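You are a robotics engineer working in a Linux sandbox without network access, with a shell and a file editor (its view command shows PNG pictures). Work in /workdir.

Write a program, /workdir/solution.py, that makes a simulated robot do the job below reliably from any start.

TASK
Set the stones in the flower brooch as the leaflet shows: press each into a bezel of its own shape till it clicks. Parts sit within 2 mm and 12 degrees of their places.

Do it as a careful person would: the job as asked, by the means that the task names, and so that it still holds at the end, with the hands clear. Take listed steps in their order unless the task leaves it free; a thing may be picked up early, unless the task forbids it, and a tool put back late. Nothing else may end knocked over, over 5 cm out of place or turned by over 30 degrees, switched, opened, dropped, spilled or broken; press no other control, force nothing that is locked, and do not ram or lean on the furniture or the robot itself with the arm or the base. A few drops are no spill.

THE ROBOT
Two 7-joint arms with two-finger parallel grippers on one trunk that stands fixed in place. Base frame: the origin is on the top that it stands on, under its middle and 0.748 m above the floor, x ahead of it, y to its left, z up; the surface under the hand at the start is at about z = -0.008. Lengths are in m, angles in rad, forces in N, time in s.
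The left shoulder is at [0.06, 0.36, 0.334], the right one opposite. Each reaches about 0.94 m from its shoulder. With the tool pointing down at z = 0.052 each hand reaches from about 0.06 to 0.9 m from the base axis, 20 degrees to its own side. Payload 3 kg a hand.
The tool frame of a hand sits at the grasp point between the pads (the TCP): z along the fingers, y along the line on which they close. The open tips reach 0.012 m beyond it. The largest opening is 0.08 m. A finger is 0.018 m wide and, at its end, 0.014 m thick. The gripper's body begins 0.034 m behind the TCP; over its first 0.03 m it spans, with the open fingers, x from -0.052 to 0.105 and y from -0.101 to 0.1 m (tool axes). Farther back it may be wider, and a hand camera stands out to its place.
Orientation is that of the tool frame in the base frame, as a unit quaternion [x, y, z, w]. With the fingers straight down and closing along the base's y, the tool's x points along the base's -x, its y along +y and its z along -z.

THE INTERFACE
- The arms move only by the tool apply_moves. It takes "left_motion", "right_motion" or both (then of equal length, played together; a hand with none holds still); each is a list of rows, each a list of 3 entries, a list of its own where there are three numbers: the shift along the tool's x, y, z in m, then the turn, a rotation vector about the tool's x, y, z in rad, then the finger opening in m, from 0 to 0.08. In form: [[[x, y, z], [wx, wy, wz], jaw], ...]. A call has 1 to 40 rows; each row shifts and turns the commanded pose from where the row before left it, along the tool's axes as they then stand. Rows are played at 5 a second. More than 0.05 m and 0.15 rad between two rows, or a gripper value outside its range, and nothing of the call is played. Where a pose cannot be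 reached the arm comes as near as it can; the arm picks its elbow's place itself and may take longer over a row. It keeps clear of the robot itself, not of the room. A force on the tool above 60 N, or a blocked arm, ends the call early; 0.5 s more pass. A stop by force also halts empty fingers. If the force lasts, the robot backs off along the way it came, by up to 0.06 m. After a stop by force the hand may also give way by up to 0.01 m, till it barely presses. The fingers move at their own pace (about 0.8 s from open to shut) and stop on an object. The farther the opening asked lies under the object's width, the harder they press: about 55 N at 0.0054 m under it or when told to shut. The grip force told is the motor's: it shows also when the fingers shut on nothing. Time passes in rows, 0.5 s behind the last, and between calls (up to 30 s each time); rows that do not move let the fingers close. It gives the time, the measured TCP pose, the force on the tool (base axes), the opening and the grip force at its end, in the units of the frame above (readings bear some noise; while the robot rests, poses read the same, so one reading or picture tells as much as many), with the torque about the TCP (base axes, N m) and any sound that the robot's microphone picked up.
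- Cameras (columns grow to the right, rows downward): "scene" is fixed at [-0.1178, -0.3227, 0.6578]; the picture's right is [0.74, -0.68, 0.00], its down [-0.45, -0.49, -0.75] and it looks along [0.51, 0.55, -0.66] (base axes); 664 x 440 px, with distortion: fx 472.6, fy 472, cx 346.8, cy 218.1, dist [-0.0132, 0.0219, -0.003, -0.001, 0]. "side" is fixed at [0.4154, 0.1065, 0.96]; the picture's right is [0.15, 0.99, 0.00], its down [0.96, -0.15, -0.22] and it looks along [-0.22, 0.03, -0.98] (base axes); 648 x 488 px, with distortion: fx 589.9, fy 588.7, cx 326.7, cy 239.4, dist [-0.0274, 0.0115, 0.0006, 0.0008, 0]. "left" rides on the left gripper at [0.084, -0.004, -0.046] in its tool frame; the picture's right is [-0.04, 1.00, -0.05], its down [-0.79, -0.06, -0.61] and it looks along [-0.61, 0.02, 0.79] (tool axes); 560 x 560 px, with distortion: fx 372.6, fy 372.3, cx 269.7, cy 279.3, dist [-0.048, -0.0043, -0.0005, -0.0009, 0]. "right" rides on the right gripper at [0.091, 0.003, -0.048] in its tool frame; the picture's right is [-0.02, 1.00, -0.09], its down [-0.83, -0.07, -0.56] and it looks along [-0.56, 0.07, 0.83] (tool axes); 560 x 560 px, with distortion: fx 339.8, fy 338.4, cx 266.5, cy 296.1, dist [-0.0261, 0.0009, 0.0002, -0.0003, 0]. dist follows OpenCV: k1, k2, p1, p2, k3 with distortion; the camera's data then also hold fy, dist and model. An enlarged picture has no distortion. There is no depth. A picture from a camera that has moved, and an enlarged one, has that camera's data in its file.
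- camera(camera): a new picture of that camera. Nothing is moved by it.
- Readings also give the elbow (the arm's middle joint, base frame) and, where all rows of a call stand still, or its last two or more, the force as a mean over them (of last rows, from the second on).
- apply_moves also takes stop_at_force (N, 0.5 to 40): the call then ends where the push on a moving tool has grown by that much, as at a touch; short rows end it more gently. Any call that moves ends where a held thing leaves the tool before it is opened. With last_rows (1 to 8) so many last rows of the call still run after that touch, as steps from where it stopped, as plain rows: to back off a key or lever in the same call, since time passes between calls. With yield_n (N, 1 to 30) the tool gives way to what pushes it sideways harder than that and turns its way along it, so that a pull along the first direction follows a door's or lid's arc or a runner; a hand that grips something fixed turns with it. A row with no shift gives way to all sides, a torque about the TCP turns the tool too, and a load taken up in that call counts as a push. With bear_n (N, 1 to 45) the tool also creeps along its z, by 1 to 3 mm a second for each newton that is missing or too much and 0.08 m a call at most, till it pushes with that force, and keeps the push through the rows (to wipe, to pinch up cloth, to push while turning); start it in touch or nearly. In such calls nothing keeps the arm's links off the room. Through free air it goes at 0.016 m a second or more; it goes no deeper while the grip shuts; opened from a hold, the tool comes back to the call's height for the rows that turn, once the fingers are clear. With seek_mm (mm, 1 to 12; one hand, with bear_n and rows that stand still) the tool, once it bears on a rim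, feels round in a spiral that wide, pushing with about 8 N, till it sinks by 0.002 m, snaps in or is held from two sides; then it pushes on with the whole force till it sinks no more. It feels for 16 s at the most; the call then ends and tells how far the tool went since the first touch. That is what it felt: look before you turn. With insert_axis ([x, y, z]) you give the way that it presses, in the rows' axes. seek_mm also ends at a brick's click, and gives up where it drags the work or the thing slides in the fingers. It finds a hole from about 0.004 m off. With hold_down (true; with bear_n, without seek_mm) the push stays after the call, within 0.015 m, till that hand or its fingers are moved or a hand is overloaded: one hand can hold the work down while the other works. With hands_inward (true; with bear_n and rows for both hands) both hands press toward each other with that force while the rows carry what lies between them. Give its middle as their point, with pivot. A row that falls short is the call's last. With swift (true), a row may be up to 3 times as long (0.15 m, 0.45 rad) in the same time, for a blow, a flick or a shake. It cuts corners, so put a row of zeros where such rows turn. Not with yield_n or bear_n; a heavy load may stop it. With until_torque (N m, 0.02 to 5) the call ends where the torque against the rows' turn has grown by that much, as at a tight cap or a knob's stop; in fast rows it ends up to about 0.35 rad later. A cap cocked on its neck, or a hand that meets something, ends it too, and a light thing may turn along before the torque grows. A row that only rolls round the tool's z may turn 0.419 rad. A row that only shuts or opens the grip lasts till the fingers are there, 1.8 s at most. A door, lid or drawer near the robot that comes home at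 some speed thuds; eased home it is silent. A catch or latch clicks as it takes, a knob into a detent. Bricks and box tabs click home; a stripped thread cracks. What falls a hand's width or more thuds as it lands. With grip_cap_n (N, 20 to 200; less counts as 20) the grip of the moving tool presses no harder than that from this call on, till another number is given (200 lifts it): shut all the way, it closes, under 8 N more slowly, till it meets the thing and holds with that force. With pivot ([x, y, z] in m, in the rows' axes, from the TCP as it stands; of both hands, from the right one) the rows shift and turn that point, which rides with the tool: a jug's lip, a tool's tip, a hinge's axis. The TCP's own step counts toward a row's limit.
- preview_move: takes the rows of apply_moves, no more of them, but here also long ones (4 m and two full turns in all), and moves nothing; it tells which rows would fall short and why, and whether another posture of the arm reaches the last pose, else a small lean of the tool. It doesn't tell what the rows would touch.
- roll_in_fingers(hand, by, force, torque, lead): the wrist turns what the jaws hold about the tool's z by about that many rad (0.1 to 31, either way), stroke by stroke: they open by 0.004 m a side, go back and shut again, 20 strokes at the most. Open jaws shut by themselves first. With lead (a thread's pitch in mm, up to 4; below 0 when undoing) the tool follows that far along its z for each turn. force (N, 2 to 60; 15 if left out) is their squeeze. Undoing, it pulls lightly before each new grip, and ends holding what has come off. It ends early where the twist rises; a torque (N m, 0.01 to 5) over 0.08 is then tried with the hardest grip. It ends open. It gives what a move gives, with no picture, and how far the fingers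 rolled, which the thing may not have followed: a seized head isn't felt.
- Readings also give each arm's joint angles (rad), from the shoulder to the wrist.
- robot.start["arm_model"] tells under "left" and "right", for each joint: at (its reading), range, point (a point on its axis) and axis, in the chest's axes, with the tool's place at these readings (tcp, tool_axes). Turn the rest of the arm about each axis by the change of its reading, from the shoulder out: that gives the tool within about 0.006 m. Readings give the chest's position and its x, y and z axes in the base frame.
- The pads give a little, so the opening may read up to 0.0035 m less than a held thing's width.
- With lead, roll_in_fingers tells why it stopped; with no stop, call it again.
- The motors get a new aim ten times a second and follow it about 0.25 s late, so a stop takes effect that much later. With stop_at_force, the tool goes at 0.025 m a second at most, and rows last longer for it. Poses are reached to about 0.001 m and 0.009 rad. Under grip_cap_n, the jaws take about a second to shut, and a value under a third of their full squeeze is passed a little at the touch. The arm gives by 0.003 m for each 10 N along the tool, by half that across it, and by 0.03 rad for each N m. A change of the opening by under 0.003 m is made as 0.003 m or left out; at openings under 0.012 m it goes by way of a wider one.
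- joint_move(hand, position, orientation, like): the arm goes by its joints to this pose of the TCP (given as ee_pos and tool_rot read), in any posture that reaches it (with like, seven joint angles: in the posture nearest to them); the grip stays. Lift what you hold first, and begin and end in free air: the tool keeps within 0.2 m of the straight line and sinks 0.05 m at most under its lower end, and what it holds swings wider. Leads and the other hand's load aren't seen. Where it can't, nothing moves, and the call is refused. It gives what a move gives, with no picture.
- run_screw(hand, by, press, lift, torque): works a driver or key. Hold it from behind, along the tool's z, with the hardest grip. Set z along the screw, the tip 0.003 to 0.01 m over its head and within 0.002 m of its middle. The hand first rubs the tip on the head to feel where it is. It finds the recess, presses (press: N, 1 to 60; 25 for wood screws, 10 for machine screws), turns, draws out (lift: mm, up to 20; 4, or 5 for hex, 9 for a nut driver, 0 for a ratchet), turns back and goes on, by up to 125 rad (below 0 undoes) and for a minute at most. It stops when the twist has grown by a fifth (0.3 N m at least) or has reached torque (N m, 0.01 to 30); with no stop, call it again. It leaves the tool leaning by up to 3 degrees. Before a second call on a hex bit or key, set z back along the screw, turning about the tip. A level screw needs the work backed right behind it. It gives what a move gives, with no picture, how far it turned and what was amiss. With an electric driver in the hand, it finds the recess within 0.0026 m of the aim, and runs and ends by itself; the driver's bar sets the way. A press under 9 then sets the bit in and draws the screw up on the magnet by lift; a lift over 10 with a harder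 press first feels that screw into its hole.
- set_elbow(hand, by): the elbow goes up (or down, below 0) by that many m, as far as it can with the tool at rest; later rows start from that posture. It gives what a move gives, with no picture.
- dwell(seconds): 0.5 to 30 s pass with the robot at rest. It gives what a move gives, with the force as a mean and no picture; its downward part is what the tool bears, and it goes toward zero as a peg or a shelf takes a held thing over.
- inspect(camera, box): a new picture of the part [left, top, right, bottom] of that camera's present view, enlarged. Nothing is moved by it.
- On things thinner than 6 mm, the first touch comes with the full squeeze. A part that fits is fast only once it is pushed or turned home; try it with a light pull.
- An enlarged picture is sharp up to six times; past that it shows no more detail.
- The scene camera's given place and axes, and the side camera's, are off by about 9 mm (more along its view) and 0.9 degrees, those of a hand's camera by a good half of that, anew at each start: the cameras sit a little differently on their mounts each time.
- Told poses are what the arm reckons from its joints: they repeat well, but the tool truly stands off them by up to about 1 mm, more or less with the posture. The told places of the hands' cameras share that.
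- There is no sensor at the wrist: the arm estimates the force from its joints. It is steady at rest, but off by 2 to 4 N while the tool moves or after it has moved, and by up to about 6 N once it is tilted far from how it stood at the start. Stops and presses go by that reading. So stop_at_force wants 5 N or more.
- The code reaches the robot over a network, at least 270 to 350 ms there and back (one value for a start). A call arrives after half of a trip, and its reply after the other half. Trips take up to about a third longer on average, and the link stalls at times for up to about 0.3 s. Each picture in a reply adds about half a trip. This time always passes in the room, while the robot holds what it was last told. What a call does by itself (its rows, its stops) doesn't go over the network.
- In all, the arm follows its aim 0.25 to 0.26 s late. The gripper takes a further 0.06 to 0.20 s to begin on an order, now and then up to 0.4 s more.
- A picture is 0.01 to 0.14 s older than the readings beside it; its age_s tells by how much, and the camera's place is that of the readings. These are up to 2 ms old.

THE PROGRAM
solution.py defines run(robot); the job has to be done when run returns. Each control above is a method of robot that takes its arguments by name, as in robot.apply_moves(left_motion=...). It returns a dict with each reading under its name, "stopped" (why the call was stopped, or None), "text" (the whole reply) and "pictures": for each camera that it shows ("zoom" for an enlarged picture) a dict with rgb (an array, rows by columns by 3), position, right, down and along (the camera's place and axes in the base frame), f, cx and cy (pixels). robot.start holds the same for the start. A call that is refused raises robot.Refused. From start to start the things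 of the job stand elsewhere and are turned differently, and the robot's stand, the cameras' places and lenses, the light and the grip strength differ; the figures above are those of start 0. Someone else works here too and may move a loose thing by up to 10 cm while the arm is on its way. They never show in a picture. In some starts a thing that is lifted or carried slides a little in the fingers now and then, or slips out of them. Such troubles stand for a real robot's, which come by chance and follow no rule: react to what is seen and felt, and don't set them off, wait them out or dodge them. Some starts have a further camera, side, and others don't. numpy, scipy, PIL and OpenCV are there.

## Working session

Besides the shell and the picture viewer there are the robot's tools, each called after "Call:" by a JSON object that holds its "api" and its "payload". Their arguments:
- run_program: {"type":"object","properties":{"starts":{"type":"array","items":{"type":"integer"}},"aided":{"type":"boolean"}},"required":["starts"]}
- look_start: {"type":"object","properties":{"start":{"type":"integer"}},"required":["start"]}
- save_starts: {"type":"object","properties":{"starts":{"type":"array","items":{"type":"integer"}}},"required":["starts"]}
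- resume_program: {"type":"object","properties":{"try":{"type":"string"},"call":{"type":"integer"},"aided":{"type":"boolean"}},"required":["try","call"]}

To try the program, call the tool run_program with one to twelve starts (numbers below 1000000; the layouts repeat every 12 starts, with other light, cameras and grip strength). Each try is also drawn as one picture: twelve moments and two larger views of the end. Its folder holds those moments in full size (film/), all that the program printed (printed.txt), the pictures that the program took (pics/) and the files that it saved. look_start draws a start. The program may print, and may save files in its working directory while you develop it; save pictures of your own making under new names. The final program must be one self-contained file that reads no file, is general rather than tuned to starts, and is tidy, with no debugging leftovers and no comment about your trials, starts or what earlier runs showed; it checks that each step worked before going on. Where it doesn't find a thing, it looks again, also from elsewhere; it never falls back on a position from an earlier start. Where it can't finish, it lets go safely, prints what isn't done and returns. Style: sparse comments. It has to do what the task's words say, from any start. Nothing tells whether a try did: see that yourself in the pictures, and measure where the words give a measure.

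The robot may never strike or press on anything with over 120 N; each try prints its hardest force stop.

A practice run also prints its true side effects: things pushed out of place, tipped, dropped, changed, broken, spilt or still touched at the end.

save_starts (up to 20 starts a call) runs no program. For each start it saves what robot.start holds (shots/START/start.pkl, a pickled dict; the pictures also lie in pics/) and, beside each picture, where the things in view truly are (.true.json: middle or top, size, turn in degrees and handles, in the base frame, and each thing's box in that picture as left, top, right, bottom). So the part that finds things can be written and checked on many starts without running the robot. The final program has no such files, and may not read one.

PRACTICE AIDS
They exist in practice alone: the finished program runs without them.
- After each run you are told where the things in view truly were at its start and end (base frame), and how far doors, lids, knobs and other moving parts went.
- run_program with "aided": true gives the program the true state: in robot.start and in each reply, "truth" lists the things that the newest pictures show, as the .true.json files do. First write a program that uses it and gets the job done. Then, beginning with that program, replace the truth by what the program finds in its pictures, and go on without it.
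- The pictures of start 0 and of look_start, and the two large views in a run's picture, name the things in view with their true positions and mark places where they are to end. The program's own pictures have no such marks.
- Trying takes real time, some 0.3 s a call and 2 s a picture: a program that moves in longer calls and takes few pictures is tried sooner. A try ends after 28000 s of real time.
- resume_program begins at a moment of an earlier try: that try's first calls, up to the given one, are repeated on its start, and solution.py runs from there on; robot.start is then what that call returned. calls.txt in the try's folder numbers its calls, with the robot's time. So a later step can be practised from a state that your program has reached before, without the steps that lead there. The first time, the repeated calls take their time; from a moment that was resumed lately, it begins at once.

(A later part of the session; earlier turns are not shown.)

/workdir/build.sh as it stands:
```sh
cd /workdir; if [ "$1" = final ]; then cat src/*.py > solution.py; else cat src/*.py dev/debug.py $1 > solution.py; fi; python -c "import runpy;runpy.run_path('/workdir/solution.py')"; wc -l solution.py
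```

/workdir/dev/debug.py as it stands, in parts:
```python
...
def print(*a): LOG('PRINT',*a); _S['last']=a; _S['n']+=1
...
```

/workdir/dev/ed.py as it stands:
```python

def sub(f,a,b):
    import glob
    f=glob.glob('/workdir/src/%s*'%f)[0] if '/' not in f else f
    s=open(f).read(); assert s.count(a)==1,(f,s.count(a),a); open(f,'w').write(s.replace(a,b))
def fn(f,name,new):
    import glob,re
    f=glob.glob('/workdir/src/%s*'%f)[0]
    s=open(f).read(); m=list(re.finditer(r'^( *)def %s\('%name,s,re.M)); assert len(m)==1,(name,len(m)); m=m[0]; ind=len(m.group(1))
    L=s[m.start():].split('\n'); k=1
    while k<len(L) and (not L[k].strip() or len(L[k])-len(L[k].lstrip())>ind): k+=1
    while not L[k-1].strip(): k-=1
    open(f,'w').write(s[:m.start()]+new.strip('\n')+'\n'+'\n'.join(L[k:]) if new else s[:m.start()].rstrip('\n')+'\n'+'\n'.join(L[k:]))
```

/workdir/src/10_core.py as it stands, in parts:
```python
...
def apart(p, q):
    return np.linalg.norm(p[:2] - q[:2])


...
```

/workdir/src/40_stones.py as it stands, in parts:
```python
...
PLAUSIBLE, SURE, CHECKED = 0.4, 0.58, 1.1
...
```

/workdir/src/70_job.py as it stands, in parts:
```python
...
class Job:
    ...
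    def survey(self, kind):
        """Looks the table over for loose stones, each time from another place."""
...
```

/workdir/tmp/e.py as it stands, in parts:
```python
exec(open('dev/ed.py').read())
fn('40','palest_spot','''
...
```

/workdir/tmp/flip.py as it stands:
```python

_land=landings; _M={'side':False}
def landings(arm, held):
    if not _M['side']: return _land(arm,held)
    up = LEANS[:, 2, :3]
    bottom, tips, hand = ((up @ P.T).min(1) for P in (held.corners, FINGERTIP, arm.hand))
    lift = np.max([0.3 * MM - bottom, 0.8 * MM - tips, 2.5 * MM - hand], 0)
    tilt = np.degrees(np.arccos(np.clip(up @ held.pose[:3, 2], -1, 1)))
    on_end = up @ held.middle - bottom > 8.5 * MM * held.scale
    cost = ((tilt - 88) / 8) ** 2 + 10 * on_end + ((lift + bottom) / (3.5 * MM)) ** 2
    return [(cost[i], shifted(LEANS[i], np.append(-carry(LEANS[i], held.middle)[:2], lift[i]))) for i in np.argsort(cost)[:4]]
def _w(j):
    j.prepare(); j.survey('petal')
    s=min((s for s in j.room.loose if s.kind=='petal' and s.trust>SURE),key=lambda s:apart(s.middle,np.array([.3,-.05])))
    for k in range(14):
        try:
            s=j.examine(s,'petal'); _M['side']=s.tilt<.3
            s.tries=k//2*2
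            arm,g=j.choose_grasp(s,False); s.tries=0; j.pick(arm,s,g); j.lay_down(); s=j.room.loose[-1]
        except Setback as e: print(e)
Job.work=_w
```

Call:
{"api": "run_program", "payload": {"starts": [11,1], "aided": true}}

```text
start 11: the program crashed; ended at 105 s after 68 calls; force stops 0; side effects: none; picture: runs/024_start11/film.png
truly, at the start (base frame, m): blue petal stone middle [0.303, -0.044, 0.015], turned -75.0 degrees; blue petal stone middle [0.07, 0.053, 0.002], turned -15.0 degrees; blue petal stone middle [0.367, -0.06, 0.015], turned 85.0 degrees; blue petal stone middle [0.284, 0.241, 0.015], turned 29.0 degrees; blue petal stone middle [0.111, 0.194, 0.002], turned -90.0 degrees; green leaf stone middle [0.229, -0.11, 0.015], turned 178.0 degrees; green leaf stone middle [0.338, 0.11, 0.015], turned 50.0 degrees; pink bud stone middle [0.345, 0.083, 0.015], turned 87.0 degrees; pink bud stone middle [0.218, 0.222, 0.015], turned -105.0 degrees; brooch pearl middle [0.305, 0.319, 0.004], turned -160.0 degrees; pink tiara crystal middle [0.405, -0.166, 0.012], turned -32.0 degrees; green tiara crystal middle [0.42, -0.211, 0.012], turned -52.0 degrees; leaflet middle [0.682, -0.258, 0.129], turned -77.0 degrees; leaflet middle [0.525, 0.229, 0.129], turned -87.0 degrees; round tiara pearl middle [0.378, -0.226, 0.013], turned -72.0 degrees; round tiara pearl middle [0.323, -0.196, 0.013], turned -72.0 degrees
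truly, at the end (base frame, m): blue petal stone middle [0.239, -0.06, 0.015], turned -80.0 degrees; blue petal stone middle [0.07, 0.053, 0.002], turned -15.0 degrees; blue petal stone middle [0.367, -0.06, 0.015], turned 85.0 degrees; blue petal stone middle [0.284, 0.241, 0.015], turned 29.0 degrees; blue petal stone middle [0.111, 0.194, 0.002], turned -90.0 degrees; green leaf stone middle [0.229, -0.11, 0.015], turned 178.0 degrees; green leaf stone middle [0.338, 0.11, 0.015], turned 50.0 degrees; pink bud stone middle [0.345, 0.083, 0.015], turned 87.0 degrees; pink bud stone middle [0.218, 0.222, 0.015], turned -105.0 degrees; brooch pearl middle [0.305, 0.319, 0.004], turned -160.0 degrees; leaflet middle [0.682, -0.258, 0.129], turned -77.0 degrees; purple cloth middle [0.292, 0.721, 0.019], its own corners [[0.28, 0.73, -0.003], [0.276, 0.62, 0.008], [0.261, 0.67, 0.052], [0.337, 0.849, -0.003]], 26% lying open; green tiara crystal middle [0.42, -0.211, 0.012], turned -52.0 degrees; round tiara pearl middle [0.378, -0.226, 0.013], turned -72.0 degrees; pink tiara crystal middle [0.405, -0.166, 0.012], turned -32.0 degrees; green tiara crystal middle [0.332, -0.24, 0.012], turned -32.0 degrees
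('not set: pearl, petal, petal, petal, petal, petal, leaf, leaf, bud, bud',) prints 2 views 45 cpu 33
Traceback (most recent call last):
  File "solution.py", line 1737, in run
    try: _run(_R(robot))
         ~~~~^^^^^^^^^^^
  File "solution.py", line 1662, in run
    job.work()
    ~~~~~~~~^^
  File "solution.py", line 1756, in _w
    s=j.examine(s,'petal'); _M['side']=s.tilt<.3
  File "solution.py", line 1683, in g
    t=_tm.process_time(); r=f(*a,**k); _S['dt']=_tm.process_time()-t
                            ~^^^^^^^^
  File "solution.py", line 1415, in examine
    room.loose.remove(stone)
    ~~~~~~~~~~~~~~~~~^^^^^^^
ValueError: list.remove(x): x not in list

start 1: the program ran to its end; ended at 635 s after 390 calls; force stops 0; side effects: none; picture: runs/024_start1/film.png
truly, at the start (base frame, m): blue petal stone middle [0.351, 0.158, 0.015], turned -39.0 degrees; blue petal stone middle [0.139, 0.19, 0.004], turned 51.0 degrees; blue petal stone middle [0.316, -0.072, 0.015], turned -95.0 degrees; blue petal stone middle [0.123, -0.084, 0.004], turned -60.0 degrees; blue petal stone middle [0.146, 0.108, 0.004], turned -90.0 degrees; green leaf stone middle [0.095, 0.069, 0.004], turned -114.0 degrees; green leaf stone middle [0.386, -0.054, 0.004], turned -92.0 degrees; pink bud stone middle [0.365, 0.014, 0.015], turned -142.0 degrees; pink bud stone middle [0.333, 0.261, 0.015], turned -16.0 degrees; brooch pearl middle [0.271, 0.339, 0.005], turned 166.0 degrees; leaflet middle [0.523, 0.131, 0.127], turned -96.0 degrees; purple cloth middle [0.51, 0.686, 0.022], its own corners [[0.502, 0.698, -0.001], [0.463, 0.595, 0.011], [0.465, 0.647, 0.055], [0.594, 0.792, -0.001]], 26% lying open; leaflet middle [0.56, -0.42, 0.127],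 turned -92.0 degrees; pink tiara crystal middle [0.322, -0.168, 0.015], turned -56.0 degrees; green tiara crystal middle [0.318, -0.216, 0.015], turned -76.0 degrees
truly, at the end (base frame, m): blue petal stone middle [0.351, 0.158, 0.015], turned -39.0 degrees; blue petal stone middle [0.139, 0.19, 0.004], turned 51.0 degrees; blue petal stone middle [0.229, -0.041, 0.015], turned -88.0 degrees; blue petal stone middle [0.123, -0.084, 0.004], turned -60.0 degrees; blue petal stone middle [0.146, 0.108, 0.004], turned -90.0 degrees; green leaf stone middle [0.095, 0.069, 0.004], turned -114.0 degrees; green leaf stone middle [0.386, -0.054, 0.004], turned -92.0 degrees; pink bud stone middle [0.365, 0.014, 0.015], turned -142.0 degrees; pink bud stone middle [0.333, 0.261, 0.015], turned -16.0 degrees; brooch pearl middle [0.271, 0.339, 0.005], turned 166.0 degrees; leaflet middle [0.56, -0.42, 0.127], turned -92.0 degrees; purple cloth middle [0.51, 0.686, 0.022], its own corners [[0.502, 0.698, -0.001], [0.463, 0.595, 0.011], [0.465, 0.647, 0.055], [0.594, 0.792, -0.001]], 26% lying open; green tiara crystal middle [0.318, -0.216, 0.015], turned -76.0 degrees
('not set: pearl, petal, petal, petal, petal, petal, leaf, leaf, bud, bud',) prints 1 views 87 cpu 58
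```

```bash
cd /workdir && for s in 11 1; do echo == $s; grep -h "EXAMINED\|GRASP\|PICKED\|PRINT\|  !" runs/024_start$s/log.txt | sed "s/.*EXAMINED.*\(tilt[0-9]*\).*/@\1/; s/.*GRASP.*\(lean[-0-9]*\) \(roll[-0-9]*\)', '\(w[0-9.]*\).*/\1 \2 \3/; s/.*PICKED w \([0-9.]*\) short \(\[[^]]*\]\).*/\1 \2/; s/.*F-stop.*/F/" | tr '\n' ' ' | tr '@' '\n' | tr -s ' '; echo; done
```

```text
== 11
 77 PRINT no stone shows where one was expected 105 PRINT not set: pearl, petal, petal, petal, petal, petal, leaf, leaf, bud, bud 
== 1

tilt0 lean33 roll0 w20.2 0.0186 [-0.6 0. -0.7] 
tilt180 lean-53 roll0 w20.2 0.0186 [0.3 0. 0.1] 
tilt91 lean-0 roll-0 w20.1 F 0.0186 [ 0.6 0. -1.1] 
tilt0 lean-53 roll-0 w20.9 0.0186 [-0. 0. 0.9] 
tilt89 lean-46 roll0 w20.1 F 0.0182 [ 1.1 0. -0.2] 
tilt0 lean-50 roll-0 w20.9 0.0192 [ 0.2 0. -0.3] 
tilt89 lean-0 roll0 w20.1 F 0.0186 [ 0.6 0. -0.9] 
tilt0 lean-50 roll-0 w20.9 0.0189 [0.2 0. 0.3] 
tilt89 lean-50 roll-0 w20.1 F 0.0179 [ 1.3 0. -0.4] 
tilt0 lean26 roll-0 w20.9 0.0186 [-0.2 0. -0.4] 
tilt90 lean-0 roll0 w20.1 F 0.0186 [ 0. 0. -1.2] 
tilt0 lean-50 roll-0 w20.9 0.0192 [ 0.2 0. -0.6] 
tilt180 lean26 roll-0 w20.9 0.0186 [ 0.2 0. -0.3] 
tilt90 lean-0 roll0 w20.1 F 0.0186 [ 0.8 0. -0.9] 634 PRINT not set: pearl, petal, petal, petal, petal, petal, leaf, leaf, bud, bud 
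```

```bash
cd /workdir && python - <<'EOF'
exec(open('dev/ed.py').read())
sub('tmp/flip.py',"        except Setback as e: print(e)","        except Setback as e:\n            print(e); j.survey('petal'); s=min((s for s in j.room.loose if s.kind=='petal' and s.trust>SURE),key=lambda s:apart(s.middle,np.array([.3,-.05])))")
EOF
sh build.sh tmp/flip.py
```

```text
1761 solution.py
```

Call:
{"api": "run_program", "payload": {"starts": [11], "aided": true}}

```text
start 11: the program ran to its end; ended at 657 s after 383 calls; force stops 0; side effects: none; picture: runs/025_start11/film.png
truly, at the start (base frame, m): blue petal stone middle [0.303, -0.044, 0.015], turned -75.0 degrees; blue petal stone middle [0.07, 0.053, 0.002], turned -15.0 degrees; blue petal stone middle [0.367, -0.06, 0.015], turned 85.0 degrees; blue petal stone middle [0.284, 0.241, 0.015], turned 29.0 degrees; blue petal stone middle [0.111, 0.194, 0.002], turned -90.0 degrees; green leaf stone middle [0.229, -0.11, 0.015], turned 178.0 degrees; green leaf stone middle [0.338, 0.11, 0.015], turned 50.0 degrees; pink bud stone middle [0.345, 0.083, 0.015], turned 87.0 degrees; pink bud stone middle [0.218, 0.222, 0.015], turned -105.0 degrees; brooch pearl middle [0.305, 0.319, 0.004], turned -160.0 degrees; pink tiara crystal middle [0.405, -0.166, 0.012], turned -32.0 degrees; green tiara crystal middle [0.42, -0.211, 0.012], turned -52.0 degrees; leaflet middle [0.682, -0.258, 0.129], turned -77.0 degrees; leaflet middle [0.525, 0.229, 0.129], turned -87.0 degrees; round tiara pearl middle [0.378, -0.226, 0.013], turned -72.0 degrees; round tiara pearl middle [0.323, -0.196, 0.013], turned -72.0 degrees
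truly, at the end (base frame, m): blue petal stone middle [0.307, -0.05, 0.015], turned 68.0 degrees; blue petal stone middle [0.07, 0.053, 0.002], turned -15.0 degrees; blue petal stone middle [0.362, -0.058, 0.015], turned 84.0 degrees; blue petal stone middle [0.283, 0.241, 0.015], turned 29.0 degrees; blue petal stone middle [0.111, 0.194, 0.002], turned -90.0 degrees; green leaf stone middle [0.229, -0.11, 0.015], turned 178.0 degrees; green leaf stone middle [0.338, 0.11, 0.015], turned 50.0 degrees; pink bud stone middle [0.345, 0.083, 0.015], turned 87.0 degrees; pink bud stone middle [0.218, 0.223, 0.015], turned -105.0 degrees; brooch pearl middle [0.305, 0.319, 0.004], turned -160.0 degrees; leaflet middle [0.682, -0.258, 0.129], turned -77.0 degrees; purple cloth middle [0.292, 0.721, 0.019], its own corners [[0.28, 0.73, -0.003], [0.276, 0.62, 0.008], [0.261, 0.67, 0.052], [0.337, 0.849, -0.003]], 26% lying open; green tiara crystal middle [0.42, -0.211, 0.012], turned -52.0 degrees; round tiara pearl middle [0.378, -0.226, 0.013], turned -72.0 degrees; pink tiara crystal middle [0.405, -0.166, 0.012], turned -32.0 degrees; green tiara crystal middle [0.332, -0.24, 0.012], turned -32.0 degrees
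('not set: pearl, petal, petal, petal, petal, petal, leaf, leaf, bud, bud',) prints 1 views 89 cpu 67
```

```bash
cd /workdir && for s in 11; do echo == $s; grep -h "EXAMINED\|GRASP\|PICKED\|PRINT\|  !" runs/025_start$s/log.txt | sed "s/.*EXAMINED.*\(tilt[0-9]*\).*/@\1/; s/.*GRASP.*\(lean[-0-9]*\) \(roll[-0-9]*\)', '\(w[0-9.]*\).*/\1 \2 \3/; s/.*PICKED w \([0-9.]*\) short \(\[[^]]*\]\).*/\1 \2/; s/.*F-stop.*/F/" | tr '\n' ' ' | tr '@' '\n' | tr -s ' '; echo; done; sh build.sh final
```

```text
== 11

tilt0 lean33 roll0 w24.2 0.022 [-0.3 0. 0.4] F 
tilt89 lean-50 roll-0 w23.1 F 0.0212 [-0.3 0. -0.5] 
tilt0 lean33 roll0 w24.2 0.0218 [0.4 0. 0.1] 
tilt89 lean-0 roll-0 w23.2 F 0.0218 [ 0.1 0. -1.3] F 
tilt0 lean26 roll0 w24.2 0.022 [-0.4 0. -0.1] F 
tilt89 lean-46 roll-0 w23.2 F 0.0217 [ 1.1 0. -0.3] F 
tilt0 lean-53 roll0 w24.2 0.022 [-0.4 0. 0.4] 
tilt91 lean-0 roll0 w23.2 F 0.0218 [ 0.1 0. -0.7] 
tilt0 lean26 roll0 w24.2 0.022 [-0.5 0. 0.1] 
tilt89 lean-46 roll0 w23.1 F 0.0216 [ 1.1 0. -0.8] 
tilt0 lean-50 roll0 w24.2 0.0225 [0.1 0. 0.2] 
tilt0 lean-53 roll-0 w24.2 0.022 [-0.1 0. -0.5] 
tilt89 lean-53 roll-0 w23.2 F 0.0216 [ 1.2 0. -0.5] 
tilt0 lean33 roll0 w23.3 0.0215 [-0.3 0. 0.2] 657 PRINT not set: pearl, petal, petal, petal, petal, petal, leaf, leaf, bud, bud 
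1664 solution.py
```

```bash
cd /workdir && sh build.sh
```

```text
1739 solution.py
```

Call:
{"api": "run_program", "payload": {"starts": [48,49,50,51,52,53,54,55,56,57,58,59], "aided": true}}

```text
start 48: the program ran to its end; ended at 908 s after 564 calls; force stops 0; side effects: none; picture: runs/026_start48/film.png
truly, at the start (base frame, m): blue petal stone middle [0.447, 0.024, -0.003], turned -119.0 degrees; blue petal stone middle [0.103, 0.241, -0.003], turned -159.0 degrees; blue petal stone middle [0.351, -0.029, 0.009], turned -164.0 degrees; blue petal stone middle [0.418, 0.073, -0.003], turned -164.0 degrees; blue petal stone middle [0.349, 0.188, 0.009], turned 92.0 degrees; green leaf stone middle [0.356, 0.083, 0.009], turned -124.0 degrees; green leaf stone middle [0.365, 0.276, 0.009], turned -146.0 degrees; pink bud stone middle [0.218, 0.045, 0.009], turned 146.0 degrees; pink bud stone middle [0.107, -0.045, -0.003], turned -47.0 degrees; brooch pearl middle [0.215, 0.204, 0.011], turned -60.0 degrees; pink tiara crystal middle [0.389, -0.178, 0.008], turned -46.0 degrees; green tiara crystal middle [0.393, -0.226, 0.008], turned -66.0 degrees; leaflet middle [0.579, 0.139, 0.127], turned -87.0 degrees; round tiara pearl middle [0.349, -0.23, 0.009], turned -86.0 degrees; round tiara pearl middle [0.303, -0.189, 0.009], turned -86.0 degrees; leaflet middle [0.648, -0.316, 0.127], turned -81.0 degrees
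truly, at the end (base frame, m): blue petal stone middle [0.3, 0.15, 0.026], turned -157.0 degrees; blue petal stone middle [0.251, 0.146, 0.026], turned -15.0 degrees; blue petal stone middle [0.293, 0.12, 0.026], turned 131.0 degrees; blue petal stone middle [0.274, 0.166, 0.026], turned -85.0 degrees; blue petal stone middle [0.263, 0.118, 0.026], turned 59.0 degrees; green leaf stone middle [0.263, 0.082, 0.026], turned 44.0 degrees; green leaf stone middle [0.299, 0.085, 0.026], turned -36.0 degrees; pink bud stone middle [0.296, 0.059, 0.026], turned -174.0 degrees; pink bud stone middle [0.27, 0.056, 0.026], turned -26.0 degrees; brooch pearl middle [0.276, 0.14, 0.028], turned -84.0 degrees; leaflet middle [0.648, -0.316, 0.127], turned -81.0 degrees; purple cloth middle [0.423, 0.726, 0.015], its own corners [[0.414, 0.737, -0.008], [0.392, 0.629, 0.004], [0.386, 0.68, 0.048], [0.488, 0.845, -0.008]], 26% lying open; green tiara crystal middle [0.393, -0.226, 0.008], turned -66.0 degrees; pink tiara crystal middle [0.389, -0.178, 0.008], turned -46.0 degrees; round tiara pearl middle [0.349, -0.23, 0.009], turned -86.0 degrees
('all stones are set',) prints 8 views 172 cpu 130

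start 49: the program ran to its end; ended at 1009 s after 606 calls; force stops 0; side effects: none; picture: runs/026_start49/film.png
truly, at the start (base frame, m): blue petal stone middle [0.351, 0.158, 0.015], turned -39.0 degrees; blue petal stone middle [0.139, 0.19, 0.004], turned 51.0 degrees; blue petal stone middle [0.316, -0.072, 0.015], turned -95.0 degrees; blue petal stone middle [0.123, -0.084, 0.004], turned -60.0 degrees; blue petal stone middle [0.146, 0.108, 0.004], turned -90.0 degrees; green leaf stone middle [0.095, 0.069, 0.004], turned -114.0 degrees; green leaf stone middle [0.386, -0.054, 0.004], turned -92.0 degrees; pink bud stone middle [0.365, 0.014, 0.015], turned -142.0 degrees; pink bud stone middle [0.333, 0.261, 0.015], turned -16.0 degrees; brooch pearl middle [0.267, 0.315, 0.005], turned -174.0 degrees; leaflet middle [0.523, 0.131, 0.127], turned -96.0 degrees; pink tiara crystal middle [0.322, -0.168, 0.015], turned -56.0 degrees; leaflet middle [0.56, -0.42, 0.127], turned -92.0 degrees; purple cloth middle [0.51, 0.686, 0.022], its own corners [[0.502, 0.698, -0.001], [0.463, 0.595, 0.011], [0.465, 0.647, 0.055], [0.594, 0.792, -0.001]], 26% lying open
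truly, at the end (base frame, m): blue petal stone middle [0.244, 0.122, 0.03], turned -23.0 degrees; blue petal stone middle [0.25, 0.095, 0.03], turned 48.0 degrees; blue petal stone middle [0.289, 0.118, 0.03], turned -167.0 degrees; blue petal stone middle [0.278, 0.092, 0.03], turned 120.0 degrees; blue petal stone middle [0.268, 0.136, 0.03], turned -95.0 degrees; green leaf stone middle [0.277, 0.06, 0.03], turned 134.0 degrees; green leaf stone middle [0.245, 0.063, 0.03], turned -146.0 degrees; pink bud stone middle [0.247, 0.039, 0.03], turned -156.0 degrees; pink bud stone middle [0.271, 0.037, 0.03], turned -36.0 degrees; brooch pearl middle [0.266, 0.113, 0.032], turned 101.0 degrees; leaflet middle [0.56, -0.42, 0.127], turned -92.0 degrees; purple cloth middle [0.51, 0.686, 0.022], its own corners [[0.502, 0.698, -0.001], [0.463, 0.595, 0.011], [0.465, 0.647, 0.055], [0.594, 0.792, -0.001]], 26% lying open; pink tiara crystal middle [0.322, -0.168, 0.015], turned -56.0 degrees
('all stones are set',) prints 1 views 179 cpu 161

start 50: the program ran to its end; ended at 550 s after 356 calls; force stops 0; side effects: none; picture: runs/026_start50/film.png
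truly, at the start (base frame, m): blue petal stone middle [0.23, 0.081, 0.012], turned 5.0 degrees; blue petal stone middle [0.365, 0.25, 0.012], turned -140.0 degrees; blue petal stone middle [0.396, 0.046, 0.012], turned 40.0 degrees; blue petal stone middle [0.173, 0.034, 0.0], turned 23.0 degrees; blue petal stone middle [0.403, 0.24, 0.012], turned 159.0 degrees; green leaf stone middle [0.078, 0.103, 0.0], turned -107.0 degrees; green leaf stone middle [0.37, 0.164, 0.012], turned -169.0 degrees; pink bud stone middle [0.065, 0.209, 0.0], turned 35.0 degrees; pink bud stone middle [0.163, 0.188, 0.0], turned -154.0 degrees; brooch pearl middle [0.33, 0.387, 0.001], turned 2.0 degrees; leaflet middle [0.632, 0.162, 0.125], turned -85.0 degrees; pink tiara crystal middle [0.393, -0.138, 0.011], turned -38.0 degrees; brooch frame middle [0.295, 0.118, 0.02], turned -87.0 degrees; black project board middle [0.314, 0.12, 0.008], turned -87.0 degrees; green tiara crystal middle [0.403, -0.184, 0.011], turned -58.0 degrees; round tiara pearl middle [0.361, -0.194, 0.012], turned -78.0 degrees
truly, at the end (base frame, m): blue petal stone middle [0.292, 0.167, 0.028], turned -87.0 degrees; blue petal stone middle [0.317, 0.151, 0.028], turned -159.0 degrees; blue petal stone middle [0.281, 0.121, 0.028], turned 58.0 degrees; blue petal stone middle [0.27, 0.148, 0.028], turned -14.0 degrees; blue petal stone middle [0.31, 0.123, 0.028], turned 129.0 degrees; green leaf stone middle [0.314, 0.089, 0.028], turned 143.0 degrees; green leaf stone middle [0.28, 0.087, 0.028], turned -137.0 degrees; pink bud stone middle [0.286, 0.063, 0.028], turned 122.0 degrees; pink bud stone middle [0.311, 0.064, 0.028], turned 94.0 degrees; brooch pearl middle [0.294, 0.142, 0.029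], turned 8.0 degrees; leaflet middle [0.656, -0.285, 0.125], turned -78.0 degrees; purple cloth middle [0.433, 0.727, 0.018], its own corners [[0.423, 0.737, -0.005], [0.403, 0.629, 0.007], [0.395, 0.681, 0.051], [0.497, 0.846, -0.005]], 26% lying open; green tiara crystal middle [0.403, -0.184, 0.011], turned -58.0 degrees; round tiara pearl middle [0.361, -0.194, 0.012], turned -78.0 degrees; pink tiara crystal middle [0.393, -0.138, 0.011], turned -38.0 degrees; blue project board middle [0.367, -0.312, 0.004], turned -78.0 degrees
('all stones are set',) prints 1 views 94 cpu 64

start 51: the program ran to its end; ended at 588 s after 367 calls; force stops 0; side effects: none; picture: runs/026_start51/film.png
truly, at the start (base frame, m): blue petal stone middle [0.208, -0.054, 0.015], turned -48.0 degrees; blue petal stone middle [0.206, 0.219, 0.002], turned -53.0 degrees; blue petal stone middle [0.423, 0.212, 0.015], turned -19.0 degrees; blue petal stone middle [0.295, -0.076, 0.015], turned -161.0 degrees; blue petal stone middle [0.115, 0.099, 0.002], turned 146.0 degrees; green leaf stone middle [0.342, -0.092, 0.015], turned 109.0 degrees; green leaf stone middle [0.086, 0.146, 0.002], turned 140.0 degrees; pink bud stone middle [0.397, 0.229, 0.015], turned 141.0 degrees; pink bud stone middle [0.437, 0.057, 0.002], turned -27.0 degrees; brooch pearl middle [0.2, 0.139, 0.004], turned -48.0 degrees; leaflet middle [0.572, 0.077, 0.132], turned -93.0 degrees; pink tiara crystal middle [0.387, -0.185, 0.013], turned -54.0 degrees; leaflet middle [0.603, -0.365, 0.132], turned -94.0 degrees; green tiara crystal middle [0.383, -0.232, 0.013], turned -74.0 degrees; brooch frame middle [0.29, 0.078, 0.024], turned -95.0 degrees; black project board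 middle [0.31, 0.077, 0.01], turned -95.0 degrees
truly, at the end (base frame, m): blue petal stone middle [0.268, 0.114, 0.032], turned -24.0 degrees; blue petal stone middle [0.295, 0.13, 0.032], turned -97.0 degrees; blue petal stone middle [0.275, 0.084, 0.032], turned 48.0 degrees; blue petal stone middle [0.318, 0.109, 0.032], turned -168.0 degrees; blue petal stone middle [0.305, 0.081, 0.032], turned 120.0 degrees; green leaf stone middle [0.304, 0.045, 0.032], turned 133.0 degrees; green leaf stone middle [0.268, 0.049, 0.032], turned 34.0 degrees; pink bud stone middle [0.297, 0.02, 0.032], turned 144.0 degrees; pink bud stone middle [0.27, 0.023, 0.032], turned 85.0 degrees; brooch pearl middle [0.292, 0.104, 0.033], turned -55.0 degrees; leaflet middle [0.603, -0.365, 0.132], turned -94.0 degrees; green tiara crystal middle [0.383, -0.232, 0.013], turned -74.0 degrees; pink tiara crystal middle [0.387, -0.185, 0.013], turned -54.0 degrees; purple cloth middle [0.519, 0.686, 0.02], its own corners [[0.511, 0.697, -0.003], [0.474, 0.594, 0.009], [0.475, 0.646, 0.053], [0.6, 0.794, -0.003]], 26% lying open; round tiara pearl middle [0.34, -0.23, 0.014], turned -94.0 degrees
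('all stones are set',) prints 1 views 96 cpu 81

start 52: the program ran to its end; ended at 683 s after 456 calls; force stops 0; side effects: none; picture: runs/026_start52/film.png
truly, at the start (base frame, m): blue petal stone middle [0.186, 0.172, -0.003], turned -63.0 degrees; blue petal stone middle [0.431, 0.159, 0.01], turned 98.0 degrees; blue petal stone middle [0.491, -0.101, -0.003], turned -33.0 degrees; blue petal stone middle [0.164, 0.009, -0.003], turned 55.0 degrees; blue petal stone middle [0.411, -0.039, 0.01], turned 114.0 degrees; green leaf stone middle [0.475, 0.161, -0.003], turned -113.0 degrees; green leaf stone middle [0.189, 0.093, -0.003], turned -68.0 degrees; pink bud stone middle [0.452, 0.023, -0.003], turned -115.0 degrees; pink bud stone middle [0.425, 0.117, 0.01], turned 26.0 degrees; brooch pearl middle [0.421, 0.248, 0.011], turned -137.0 degrees; leaflet middle [0.606, 0.185, 0.121], turned -96.0 degrees; leaflet middle [0.599, -0.361, 0.121], turned -95.0 degrees; purple cloth middle [0.585, 0.71, 0.015], its own corners [[0.577, 0.723, -0.008], [0.534, 0.621, 0.004], [0.538, 0.673, 0.048], [0.672, 0.813, -0.008]], 26% lying open; brooch frame middle [0.315, 0.124, 0.019], turned -98.0 degrees; black project board middle [0.336, 0.123, 0.005], turned -98.0 degrees
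truly, at the end (base frame, m): blue petal stone middle [0.294, 0.161, 0.026], turned -25.0 degrees; blue petal stone middle [0.33, 0.127, 0.026], turned 117.0 degrees; blue petal stone middle [0.321, 0.176, 0.026], turned -96.0 degrees; blue petal stone middle [0.299, 0.131, 0.026], turned 46.0 degrees; blue petal stone middle [0.343, 0.155, 0.026], turned -170.0 degrees; green leaf stone middle [0.292, 0.095, 0.026], turned -148.0 degrees; green leaf stone middle [0.328, 0.09, 0.026], turned -48.0 degrees; pink bud stone middle [0.293, 0.069, 0.026], turned -7.0 degrees; pink bud stone middle [0.32, 0.065, 0.026], turned 22.0 degrees; brooch pearl middle [0.318, 0.15, 0.028], turned -146.0 degrees; leaflet middle [0.599, -0.361, 0.121], turned -95.0 degrees; green tiara crystal middle [0.359, -0.207, 0.008], turned -82.0 degrees; pink tiara crystal middle [0.369, -0.158, 0.008], turned -62.0 degrees
('all stones are set',) prints 3 views 128 cpu 96

start 53: the program ran to its end; ended at 1086 s after 645 calls; force stops 0; side effects: none; picture: runs/026_start53/film.png
truly, at the start (base frame, m): blue petal stone middle [0.49, 0.156, 0.005], turned -98.0 degrees; blue petal stone middle [0.279, 0.549, 0.005], turned -173.0 degrees; blue petal stone middle [0.446, 0.057, 0.005], turned -116.0 degrees; blue petal stone middle [0.23, 0.426, 0.005], turned 123.0 degrees; blue petal stone middle [0.319, 0.087, 0.005], turned 140.0 degrees; green leaf stone middle [0.165, 0.237, 0.005], turned 45.0 degrees; green leaf stone middle [0.483, 0.429, 0.017], turned -163.0 degrees; pink bud stone middle [0.22, 0.283, 0.005], turned 169.0 degrees; pink bud stone middle [0.256, 0.385, 0.005], turned 168.0 degrees; brooch pearl middle [0.385, 0.378, 0.018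], turned -59.0 degrees; pink tiara crystal middle [0.376, 0.025, 0.017], turned -63.0 degrees; green tiara crystal middle [0.365, -0.024, 0.017], turned -83.0 degrees; round tiara pearl middle [0.32, -0.014, 0.018], turned -103.0 degrees; round tiara pearl middle [0.287, 0.041, 0.018], turned -103.0 degrees; brooch frame middle [0.347, 0.292, 0.025], turned -103.0 degrees; green tiara crystal middle [0.271, -0.003, 0.017], turned -63.0 degrees
truly, at the end (base frame, m): blue petal stone middle [0.362, 0.294, 0.032], turned 113.0 degrees; blue petal stone middle [0.376, 0.318, 0.032], turned -175.0 degrees; blue petal stone middle [0.357, 0.34, 0.032], turned -103.0 degrees; blue petal stone middle [0.331, 0.328, 0.032], turned -31.0 degrees; blue petal stone middle [0.334, 0.3, 0.032], turned 41.0 degrees; green leaf stone middle [0.324, 0.268, 0.032], turned -153.0 degrees; green leaf stone middle [0.357, 0.26, 0.032], turned 127.0 degrees; pink bud stone middle [0.323, 0.243, 0.032], turned 137.0 degrees; pink bud stone middle [0.347, 0.238, 0.032], turned -164.0 degrees; brooch pearl middle [0.352, 0.316, 0.033], turned -108.0 degrees; leaflet middle [0.596, -0.207, 0.135], turned -103.0 degrees
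('all stones are set',) prints 8 views 189 cpu 146

start 54: the program ran to its end; ended at 746 s after 479 calls; force stops 0; side effects: none; picture: runs/026_start54/film.png
truly, at the start (base frame, m): blue petal stone middle [0.491, 0.199, -0.002], turned -37.0 degrees; blue petal stone middle [0.196, 0.34, -0.002], turned 137.0 degrees; blue petal stone middle [0.25, 0.181, 0.009], turned -164.0 degrees; blue petal stone middle [0.429, 0.366, 0.009], turned -143.0 degrees; blue petal stone middle [0.479, 0.125, -0.002], turned -8.0 degrees; green leaf stone middle [0.493, 0.244, -0.002], turned -9.0 degrees; green leaf stone middle [0.362, 0.164, 0.009], turned 44.0 degrees; pink bud stone middle [0.178, 0.2, -0.002], turned 160.0 degrees; pink bud stone middle [0.088, 0.153, -0.002], turned 80.0 degrees; brooch pearl middle [0.488, 0.295, -0.001], turned -37.0 degrees; leaflet middle [0.653, 0.286, 0.128], turned -96.0 degrees; leaflet middle [0.636, -0.202, 0.128], turned -90.0 degrees; pink tiara crystal middle [0.335, -0.008, 0.009], turned -43.0 degrees; green tiara crystal middle [0.341, -0.057, 0.009], turned -63.0 degrees; brooch frame middle [0.319, 0.265, 0.018], turned -92.0 degrees; black project board middle [0.338, 0.265, 0.005], turned -92.0 degrees
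truly, at the end (base frame, m): blue petal stone middle [0.296, 0.298, 0.025], turned -20.0 degrees; blue petal stone middle [0.333, 0.269, 0.025], turned 124.0 degrees; blue petal stone middle [0.32, 0.314, 0.025], turned -91.0 degrees; blue petal stone middle [0.343, 0.296, 0.025], turned -164.0 degrees; blue petal stone middle [0.304, 0.27, 0.025], turned 52.0 degrees; green leaf stone middle [0.334, 0.234, 0.025], turned 138.0 degrees; green leaf stone middle [0.3, 0.236, 0.025], turned -142.0 degrees; pink bud stone middle [0.303, 0.211, 0.025], turned -151.0 degrees; pink bud stone middle [0.329, 0.21, 0.025], turned 28.0 degrees; brooch pearl middle [0.319, 0.289, 0.027], turned -39.0 degrees; leaflet middle [0.636, -0.202, 0.128], turned -90.0 degrees; large blue tiara crystal middle [0.376, -0.295, 0.01], turned -23.0 degrees
('all stones are set',) prints 4 views 139 cpu 100

start 55: the program ran to its end; ended at 753 s after 442 calls; force stops 0; side effects: none; picture: runs/026_start55/film.png
truly, at the start (base frame, m): blue petal stone middle [0.096, 0.111, 0.002], turned -175.0 degrees; blue petal stone middle [0.017, 0.148, 0.002], turned 80.0 degrees; blue petal stone middle [0.354, 0.056, 0.014], turned -157.0 degrees; blue petal stone middle [0.291, 0.275, 0.002], turned -6.0 degrees; blue petal stone middle [0.11, 0.157, 0.002], turned -89.0 degrees; green leaf stone middle [0.387, 0.016, 0.014], turned 9.0 degrees; green leaf stone middle [0.368, 0.14, 0.014], turned 85.0 degrees; pink bud stone middle [0.462, 0.231, 0.002], turned -4.0 degrees; pink bud stone middle [0.357, -0.068, 0.014], turned -82.0 degrees; brooch pearl middle [0.151, 0.125, 0.003], turned 140.0 degrees; leaflet middle [0.611, 0.101, 0.129], turned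 -86.0 degrees; leaflet middle [0.631, -0.336, 0.129], turned -89.0 degrees; pink tiara crystal middle [0.446, -0.233, 0.014], turned -70.0 degrees; purple cloth middle [0.453, 0.703, 0.02], its own corners [[0.444, 0.714, -0.002], [0.417, 0.608, 0.009], [0.413, 0.66, 0.053], [0.525, 0.818, -0.002]], 26% lying open; green tiara crystal middle [0.429, -0.28, 0.014], turned -90.0 degrees; round tiara pearl middle [0.36, -0.206, 0.015], turned -110.0 degrees
truly, at the end (base frame, m): blue petal stone middle [0.291, 0.075, 0.029], turned 126.0 degrees; blue petal stone middle [0.263, 0.075, 0.029], turned 53.0 degrees; blue petal stone middle [0.3, 0.101, 0.029], turned -162.0 degrees; blue petal stone middle [0.255, 0.101, 0.029], turned -18.0 degrees; blue petal stone middle [0.277, 0.118, 0.029], turned -90.0 degrees; green leaf stone middle [0.26, 0.042, 0.029], turned 39.0 degrees; green leaf stone middle [0.294, 0.042, 0.029], turned 140.0 degrees; pink bud stone middle [0.265, 0.018, 0.029], turned 121.0 degrees; pink bud stone middle [0.289, 0.018, 0.029], turned -61.0 degrees; brooch pearl middle [0.277, 0.094, 0.03], turned 137.0 degrees; leaflet middle [0.631, -0.336, 0.129], turned -89.0 degrees; pink tiara crystal middle [0.446, -0.233, 0.014], turned -70.0 degrees; purple cloth middle [0.453, 0.703, 0.02], its own corners [[0.444, 0.714, -0.002], [0.417, 0.608, 0.009], [0.413, 0.66, 0.053], [0.525, 0.818, -0.002]], 26% lying open; green tiara crystal middle [0.429, -0.28, 0.014], turned -90.0 degrees; round tiara pearl middle [0.386, -0.264, 0.015], turned -110.0 degrees; round tiara pearl middle [0.36, -0.206, 0.015], turned -110.0 degrees
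('all stones are set',) prints 6 views 123 cpu 142

start 56: the program ran to its end; ended at 602 s after 394 calls; force stops 0; side effects: none; picture: runs/026_start56/film.png
truly, at the start (base frame, m): blue petal stone middle [0.354, 0.114, 0.017], turned -46.0 degrees; blue petal stone middle [0.293, 0.285, 0.017], turned -175.0 degrees; blue petal stone middle [0.32, 0.214, 0.017], turned 53.0 degrees; blue petal stone middle [0.187, -0.059, 0.017], turned 148.0 degrees; blue petal stone middle [0.087, 0.197, 0.005], turned 107.0 degrees; green leaf stone middle [0.168, 0.124, 0.017], turned -42.0 degrees; green leaf stone middle [0.225, -0.037, 0.017], turned 110.0 degrees; pink bud stone middle [0.098, 0.063, 0.005], turned -43.0 degrees; pink bud stone middle [0.265, -0.089, 0.005], turned 166.0 degrees; brooch pearl middle [0.305, 0.04, 0.018], turned -55.0 degrees; leaflet middle [0.55, 0.17, 0.128], turned -88.0 degrees; purple cloth middle [0.462, 0.72, 0.023], its own corners [[0.453, 0.731, 0.0], [0.419, 0.627, 0.012], [0.418, 0.679, 0.056], [0.541, 0.83, 0.0]], 26% lying open; leaflet middle [0.565, -0.355, 0.128], turned -94.0 degrees; pink tiara crystal middle [0.309, -0.143, 0.016], turned -53.0 degrees; green tiara crystal middle [0.307, -0.191, 0.016], turned -73.0 degrees
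truly, at the end (base frame, m): blue petal stone middle [0.218, 0.151, 0.032], turned -19.0 degrees; blue petal stone middle [0.242, 0.168, 0.032], turned -92.0 degrees; blue petal stone middle [0.226, 0.124, 0.032], turned 52.0 degrees; blue petal stone middle [0.254, 0.123, 0.032], turned 123.0 degrees; blue petal stone middle [0.264, 0.15, 0.032], turned -164.0 degrees; green leaf stone middle [0.222, 0.09, 0.032], turned -142.0 degrees; green leaf stone middle [0.256, 0.089, 0.032], turned 138.0 degrees; pink bud stone middle [0.25, 0.064, 0.032], turned -92.0 degrees; pink bud stone middle [0.225, 0.065, 0.032], turned -153.0 degrees; brooch pearl middle [0.241, 0.143, 0.034], turned -30.0 degrees; leaflet middle [0.565, -0.355, 0.128], turned -94.0 degrees; purple cloth middle [0.462, 0.72, 0.023], its own corners [[0.453, 0.731, 0.0], [0.419, 0.627, 0.012], [0.418, 0.679, 0.056], [0.541, 0.83, 0.0]], 26% lying open
('all stones are set',) prints 1 views 98 cpu 61

start 57: the program ran to its end; ended at 733 s after 476 calls; force stops 0; side effects: none; picture: runs/026_start57/film.png
truly, at the start (base frame, m): blue petal stone middle [0.379, 0.054, 0.014], turned 122.0 degrees; blue petal stone middle [0.49, 0.163, 0.001], turned 46.0 degrees; blue petal stone middle [0.466, 0.067, 0.001], turned 26.0 degrees; blue petal stone middle [0.424, 0.008, 0.014], turned 76.0 degrees; blue petal stone middle [0.328, 0.209, 0.014], turned 9.0 degrees; green leaf stone middle [0.484, 0.12, 0.001], turned 136.0 degrees; green leaf stone middle [0.193, 0.255, 0.001], turned 17.0 degrees; pink bud stone middle [0.393, 0.0, 0.014], turned 41.0 degrees; pink bud stone middle [0.397, 0.148, 0.014], turned 22.0 degrees; brooch pearl middle [0.458, 0.259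, 0.016], turned 168.0 degrees; leaflet middle [0.622, 0.094, 0.131], turned -99.0 degrees; purple cloth middle [0.587, 0.692, 0.019], its own corners [[0.58, 0.704, -0.004], [0.537, 0.603, 0.008], [0.541, 0.655, 0.052], [0.674, 0.796, -0.004]], 26% lying open; pink tiara crystal middle [0.368, -0.157, 0.012], turned -58.0 degrees; leaflet middle [0.575, -0.367, 0.131], turned -91.0 degrees; green tiara crystal middle [0.362, -0.204, 0.012], turned -78.0 degrees; brooch frame middle [0.319, 0.105, 0.023], turned -98.0 degrees
truly, at the end (base frame, m): blue petal stone middle [0.335, 0.109, 0.031], turned 119.0 degrees; blue petal stone middle [0.348, 0.137, 0.031], turned -169.0 degrees; blue petal stone middle [0.325, 0.158, 0.031], turned -98.0 degrees; blue petal stone middle [0.298, 0.143, 0.031], turned -25.0 degrees; blue petal stone middle [0.304, 0.113, 0.031], turned 47.0 degrees; green leaf stone middle [0.333, 0.072, 0.031], turned 132.0 degrees; green leaf stone middle [0.296, 0.077, 0.031], turned 33.0 degrees; pink bud stone middle [0.298, 0.05, 0.031], turned 112.0 degrees; pink bud stone middle [0.325, 0.047, 0.031], turned 54.0 degrees; brooch pearl middle [0.322, 0.132, 0.032], turned 161.0 degrees; leaflet middle [0.575, -0.367, 0.131], turned -91.0 degrees; green tiara crystal middle [0.362, -0.204, 0.012], turned -78.0 degrees; pink tiara crystal middle [0.368, -0.157, 0.012], turned -58.0 degrees; round tiara pearl middle [0.319, -0.199, 0.013], turned -98.0 degrees
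('all stones are set',) prints 1 views 114 cpu 80

start 58: the program ran to its end; ended at 738 s after 448 calls; force stops 0; side effects: none; picture: runs/026_start58/film.png
truly, at the start (base frame, m): blue petal stone middle [0.28, 0.397, 0.01], turned 148.0 degrees; blue petal stone middle [0.392, 0.561, -0.002], turned -68.0 degrees; blue petal stone middle [0.344, 0.147, 0.01], turned -32.0 degrees; blue petal stone middle [0.459, 0.334, 0.01], turned 103.0 degrees; blue petal stone middle [0.263, 0.235, 0.01], turned 91.0 degrees; green leaf stone middle [0.405, 0.471, 0.01], turned 75.0 degrees; green leaf stone middle [0.182, 0.158, -0.002], turned 109.0 degrees; pink bud stone middle [0.381, 0.395, 0.01], turned 159.0 degrees; pink bud stone middle [0.484, 0.188, -0.002], turned 3.0 degrees; brooch pearl middle [0.273, 0.334, 0.011], turned -177.0 degrees; leaflet middle [0.569, -0.153, 0.129], turned -108.0 degrees; pink tiara crystal middle [0.376, 0.051, 0.01], turned -62.0 degrees; leaflet middle [0.706, 0.336, 0.129], turned -102.0 degrees; green tiara crystal middle [0.366, 0.002, 0.01], turned -82.0 degrees; brooch frame middle [0.338, 0.306, 0.018], turned -104.0 degrees; round tiara pearl middle [0.321, 0.011, 0.011], turned -102.0 degrees
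truly, at the end (base frame, m): blue petal stone middle [0.35, 0.354, 0.026], turned -103.0 degrees; blue petal stone middle [0.369, 0.332, 0.026], turned -177.0 degrees; blue petal stone middle [0.325, 0.315, 0.026], turned 40.0 degrees; blue petal stone middle [0.353, 0.308, 0.026], turned 112.0 degrees; blue petal stone middle [0.324, 0.343, 0.026], turned -31.0 degrees; green leaf stone middle [0.347, 0.274, 0.026], turned 126.0 degrees; green leaf stone middle [0.315, 0.283, 0.026], turned 26.0 degrees; pink bud stone middle [0.313, 0.258, 0.026], turned 136.0 degrees; pink bud stone middle [0.337, 0.252, 0.026], turned -44.0 degrees; brooch pearl middle [0.344, 0.33, 0.027], turned 168.0 degrees; leaflet middle [0.569, -0.153, 0.129], turned -108.0 degrees; large blue tiara crystal middle [0.318, -0.236, 0.011], turned -42.0 degrees
('all stones are set',) prints 4 views 132 cpu 105

start 59: the program ran to its end; ended at 843 s after 509 calls; force stops 0; side effects: none; picture: runs/026_start59/film.png
truly, at the start (base frame, m): blue petal stone middle [0.303, -0.044, 0.015], turned -75.0 degrees; blue petal stone middle [0.07, 0.053, 0.002], turned -15.0 degrees; blue petal stone middle [0.367, -0.06, 0.015], turned 85.0 degrees; blue petal stone middle [0.283, 0.241, 0.015], turned 29.0 degrees; blue petal stone middle [0.111, 0.192, 0.002], turned -90.0 degrees; green leaf stone middle [0.229, -0.11, 0.015], turned 178.0 degrees; green leaf stone middle [0.338, 0.11, 0.015], turned 50.0 degrees; pink bud stone middle [0.345, 0.083, 0.015], turned 87.0 degrees; pink bud stone middle [0.218, 0.223, 0.015], turned -105.0 degrees; brooch pearl middle [0.302, 0.327, 0.003], turned -167.0 degrees; leaflet middle [0.682, -0.258, 0.129],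 turned -77.0 degrees; leaflet middle [0.525, 0.229, 0.129], turned -87.0 degrees; pink tiara crystal middle [0.405, -0.165, 0.012], turned -32.0 degrees; green tiara crystal middle [0.42, -0.211, 0.012], turned -52.0 degrees; purple cloth middle [0.291, 0.721, 0.019], its own corners [[0.28, 0.73, -0.003], [0.276, 0.621, 0.008], [0.261, 0.67, 0.052], [0.337, 0.849, -0.003]], 26% lying open; round tiara pearl middle [0.378, -0.226, 0.013], turned -72.0 degrees
truly, at the end (base frame, m): blue petal stone middle [0.232, 0.131, 0.032], turned -76.0 degrees; blue petal stone middle [0.227, 0.08, 0.032], turned 66.0 degrees; blue petal stone middle [0.258, 0.087, 0.032], turned 139.0 degrees; blue petal stone middle [0.211, 0.107, 0.032], turned -4.0 degrees; blue petal stone middle [0.261, 0.119, 0.032], turned -149.0 degrees; green leaf stone middle [0.27, 0.051, 0.032], turned 153.0 degrees; green leaf stone middle [0.233, 0.042, 0.032], turned 53.0 degrees; pink bud stone middle [0.271, 0.024, 0.032], turned 103.0 degrees; pink bud stone middle [0.244, 0.017, 0.032], turned -107.0 degrees; brooch pearl middle [0.238, 0.105, 0.034], turned 178.0 degrees; leaflet middle [0.682, -0.258, 0.129], turned -77.0 degrees; purple cloth middle [0.291, 0.721, 0.019], its own corners [[0.28, 0.73, -0.003], [0.276, 0.621, 0.008], [0.261, 0.67, 0.052], [0.337, 0.849, -0.003]], 26% lying open; green tiara crystal middle [0.42, -0.211, 0.012], turned -52.0 degrees; round tiara pearl middle [0.378, -0.226, 0.013], turned -72.0 degrees; pink tiara crystal middle [0.405, -0.165, 0.012], turned -32.0 degrees; green tiara crystal middle [0.332, -0.24, 0.012], turned -32.0 degrees
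('all stones are set',) prints 4 views 142 cpu 127
```

```bash
cd /workdir; sh dev/sm 026
```

```text
== 48 refused 14 relays 6 pushfail 0 surveys 3 stops 2: 1 all stones are set; 1 bud: a pose is out of reach; 1 bud: no stone shows where one was expected; 1 bud: the stone is no longer under the hand; 1 petal: a move was cut short; 1 petal: no stone shows where one was expected; 1 petal: the stone has shifted in the fingers; 1 petal: the stone slipped out of the fingers;
== 49 refused 4 relays 9 pushfail 0 surveys 3 stops 2: 1 all stones are set;
== 50 refused 0 relays 1 pushfail 0 surveys 1 stops 0: 1 all stones are set;
== 51 refused 0 relays 2 pushfail 0 surveys 1 stops 1: 1 all stones are set;
== 52 refused 1 relays 4 pushfail 0 surveys 2 stops 1: 1 all stones are set; 1 petal: no stone shows where one was expected; 1 petal: the stone is no longer under the hand;
== 53 refused 7 relays 9 pushfail 0 surveys 3 stops 1: 1 all stones are set; 1 leaf: a move was cut short; 1 leaf: a pose is out of reach; 2 leaf: no stone shows where one was expected; 1 leaf: the stone is no longer under the hand; 1 leaf: the stone slipped out of the fingers; 1 petal: the stone has shifted in the fingers;
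== 54 refused 0 relays 4 pushfail 0 surveys 2 stops 0: 1 all stones are set; 1 petal: no stone shows where one was expected; 1 petal: the stone has shifted in the fingers; 1 petal: the stone is no longer under the hand;
== 55 refused 1 relays 2 pushfail 0 surveys 2 stops 0: 1 all stones are set; 5 petal: a pose is out of reach;
== 56 refused 0 relays 3 pushfail 0 surveys 1 stops 0: 1 all stones are set;
== 57 refused 0 relays 7 pushfail 0 surveys 1 stops 0: 1 all stones are set;
== 58 refused 0 relays 4 pushfail 0 surveys 2 stops 0: 1 all stones are set; 1 leaf: no stone shows where one was expected; 1 leaf: the stone is no longer under the hand; 1 petal: the stone has shifted in the fingers;
== 59 refused 0 relays 6 pushfail 0 surveys 2 stops 3: 1 all stones are set; 1 leaf: no stone shows where one was expected; 1 petal: the fingers did not get round the stone; 1 petal: the stone has shifted in the fingers;
```

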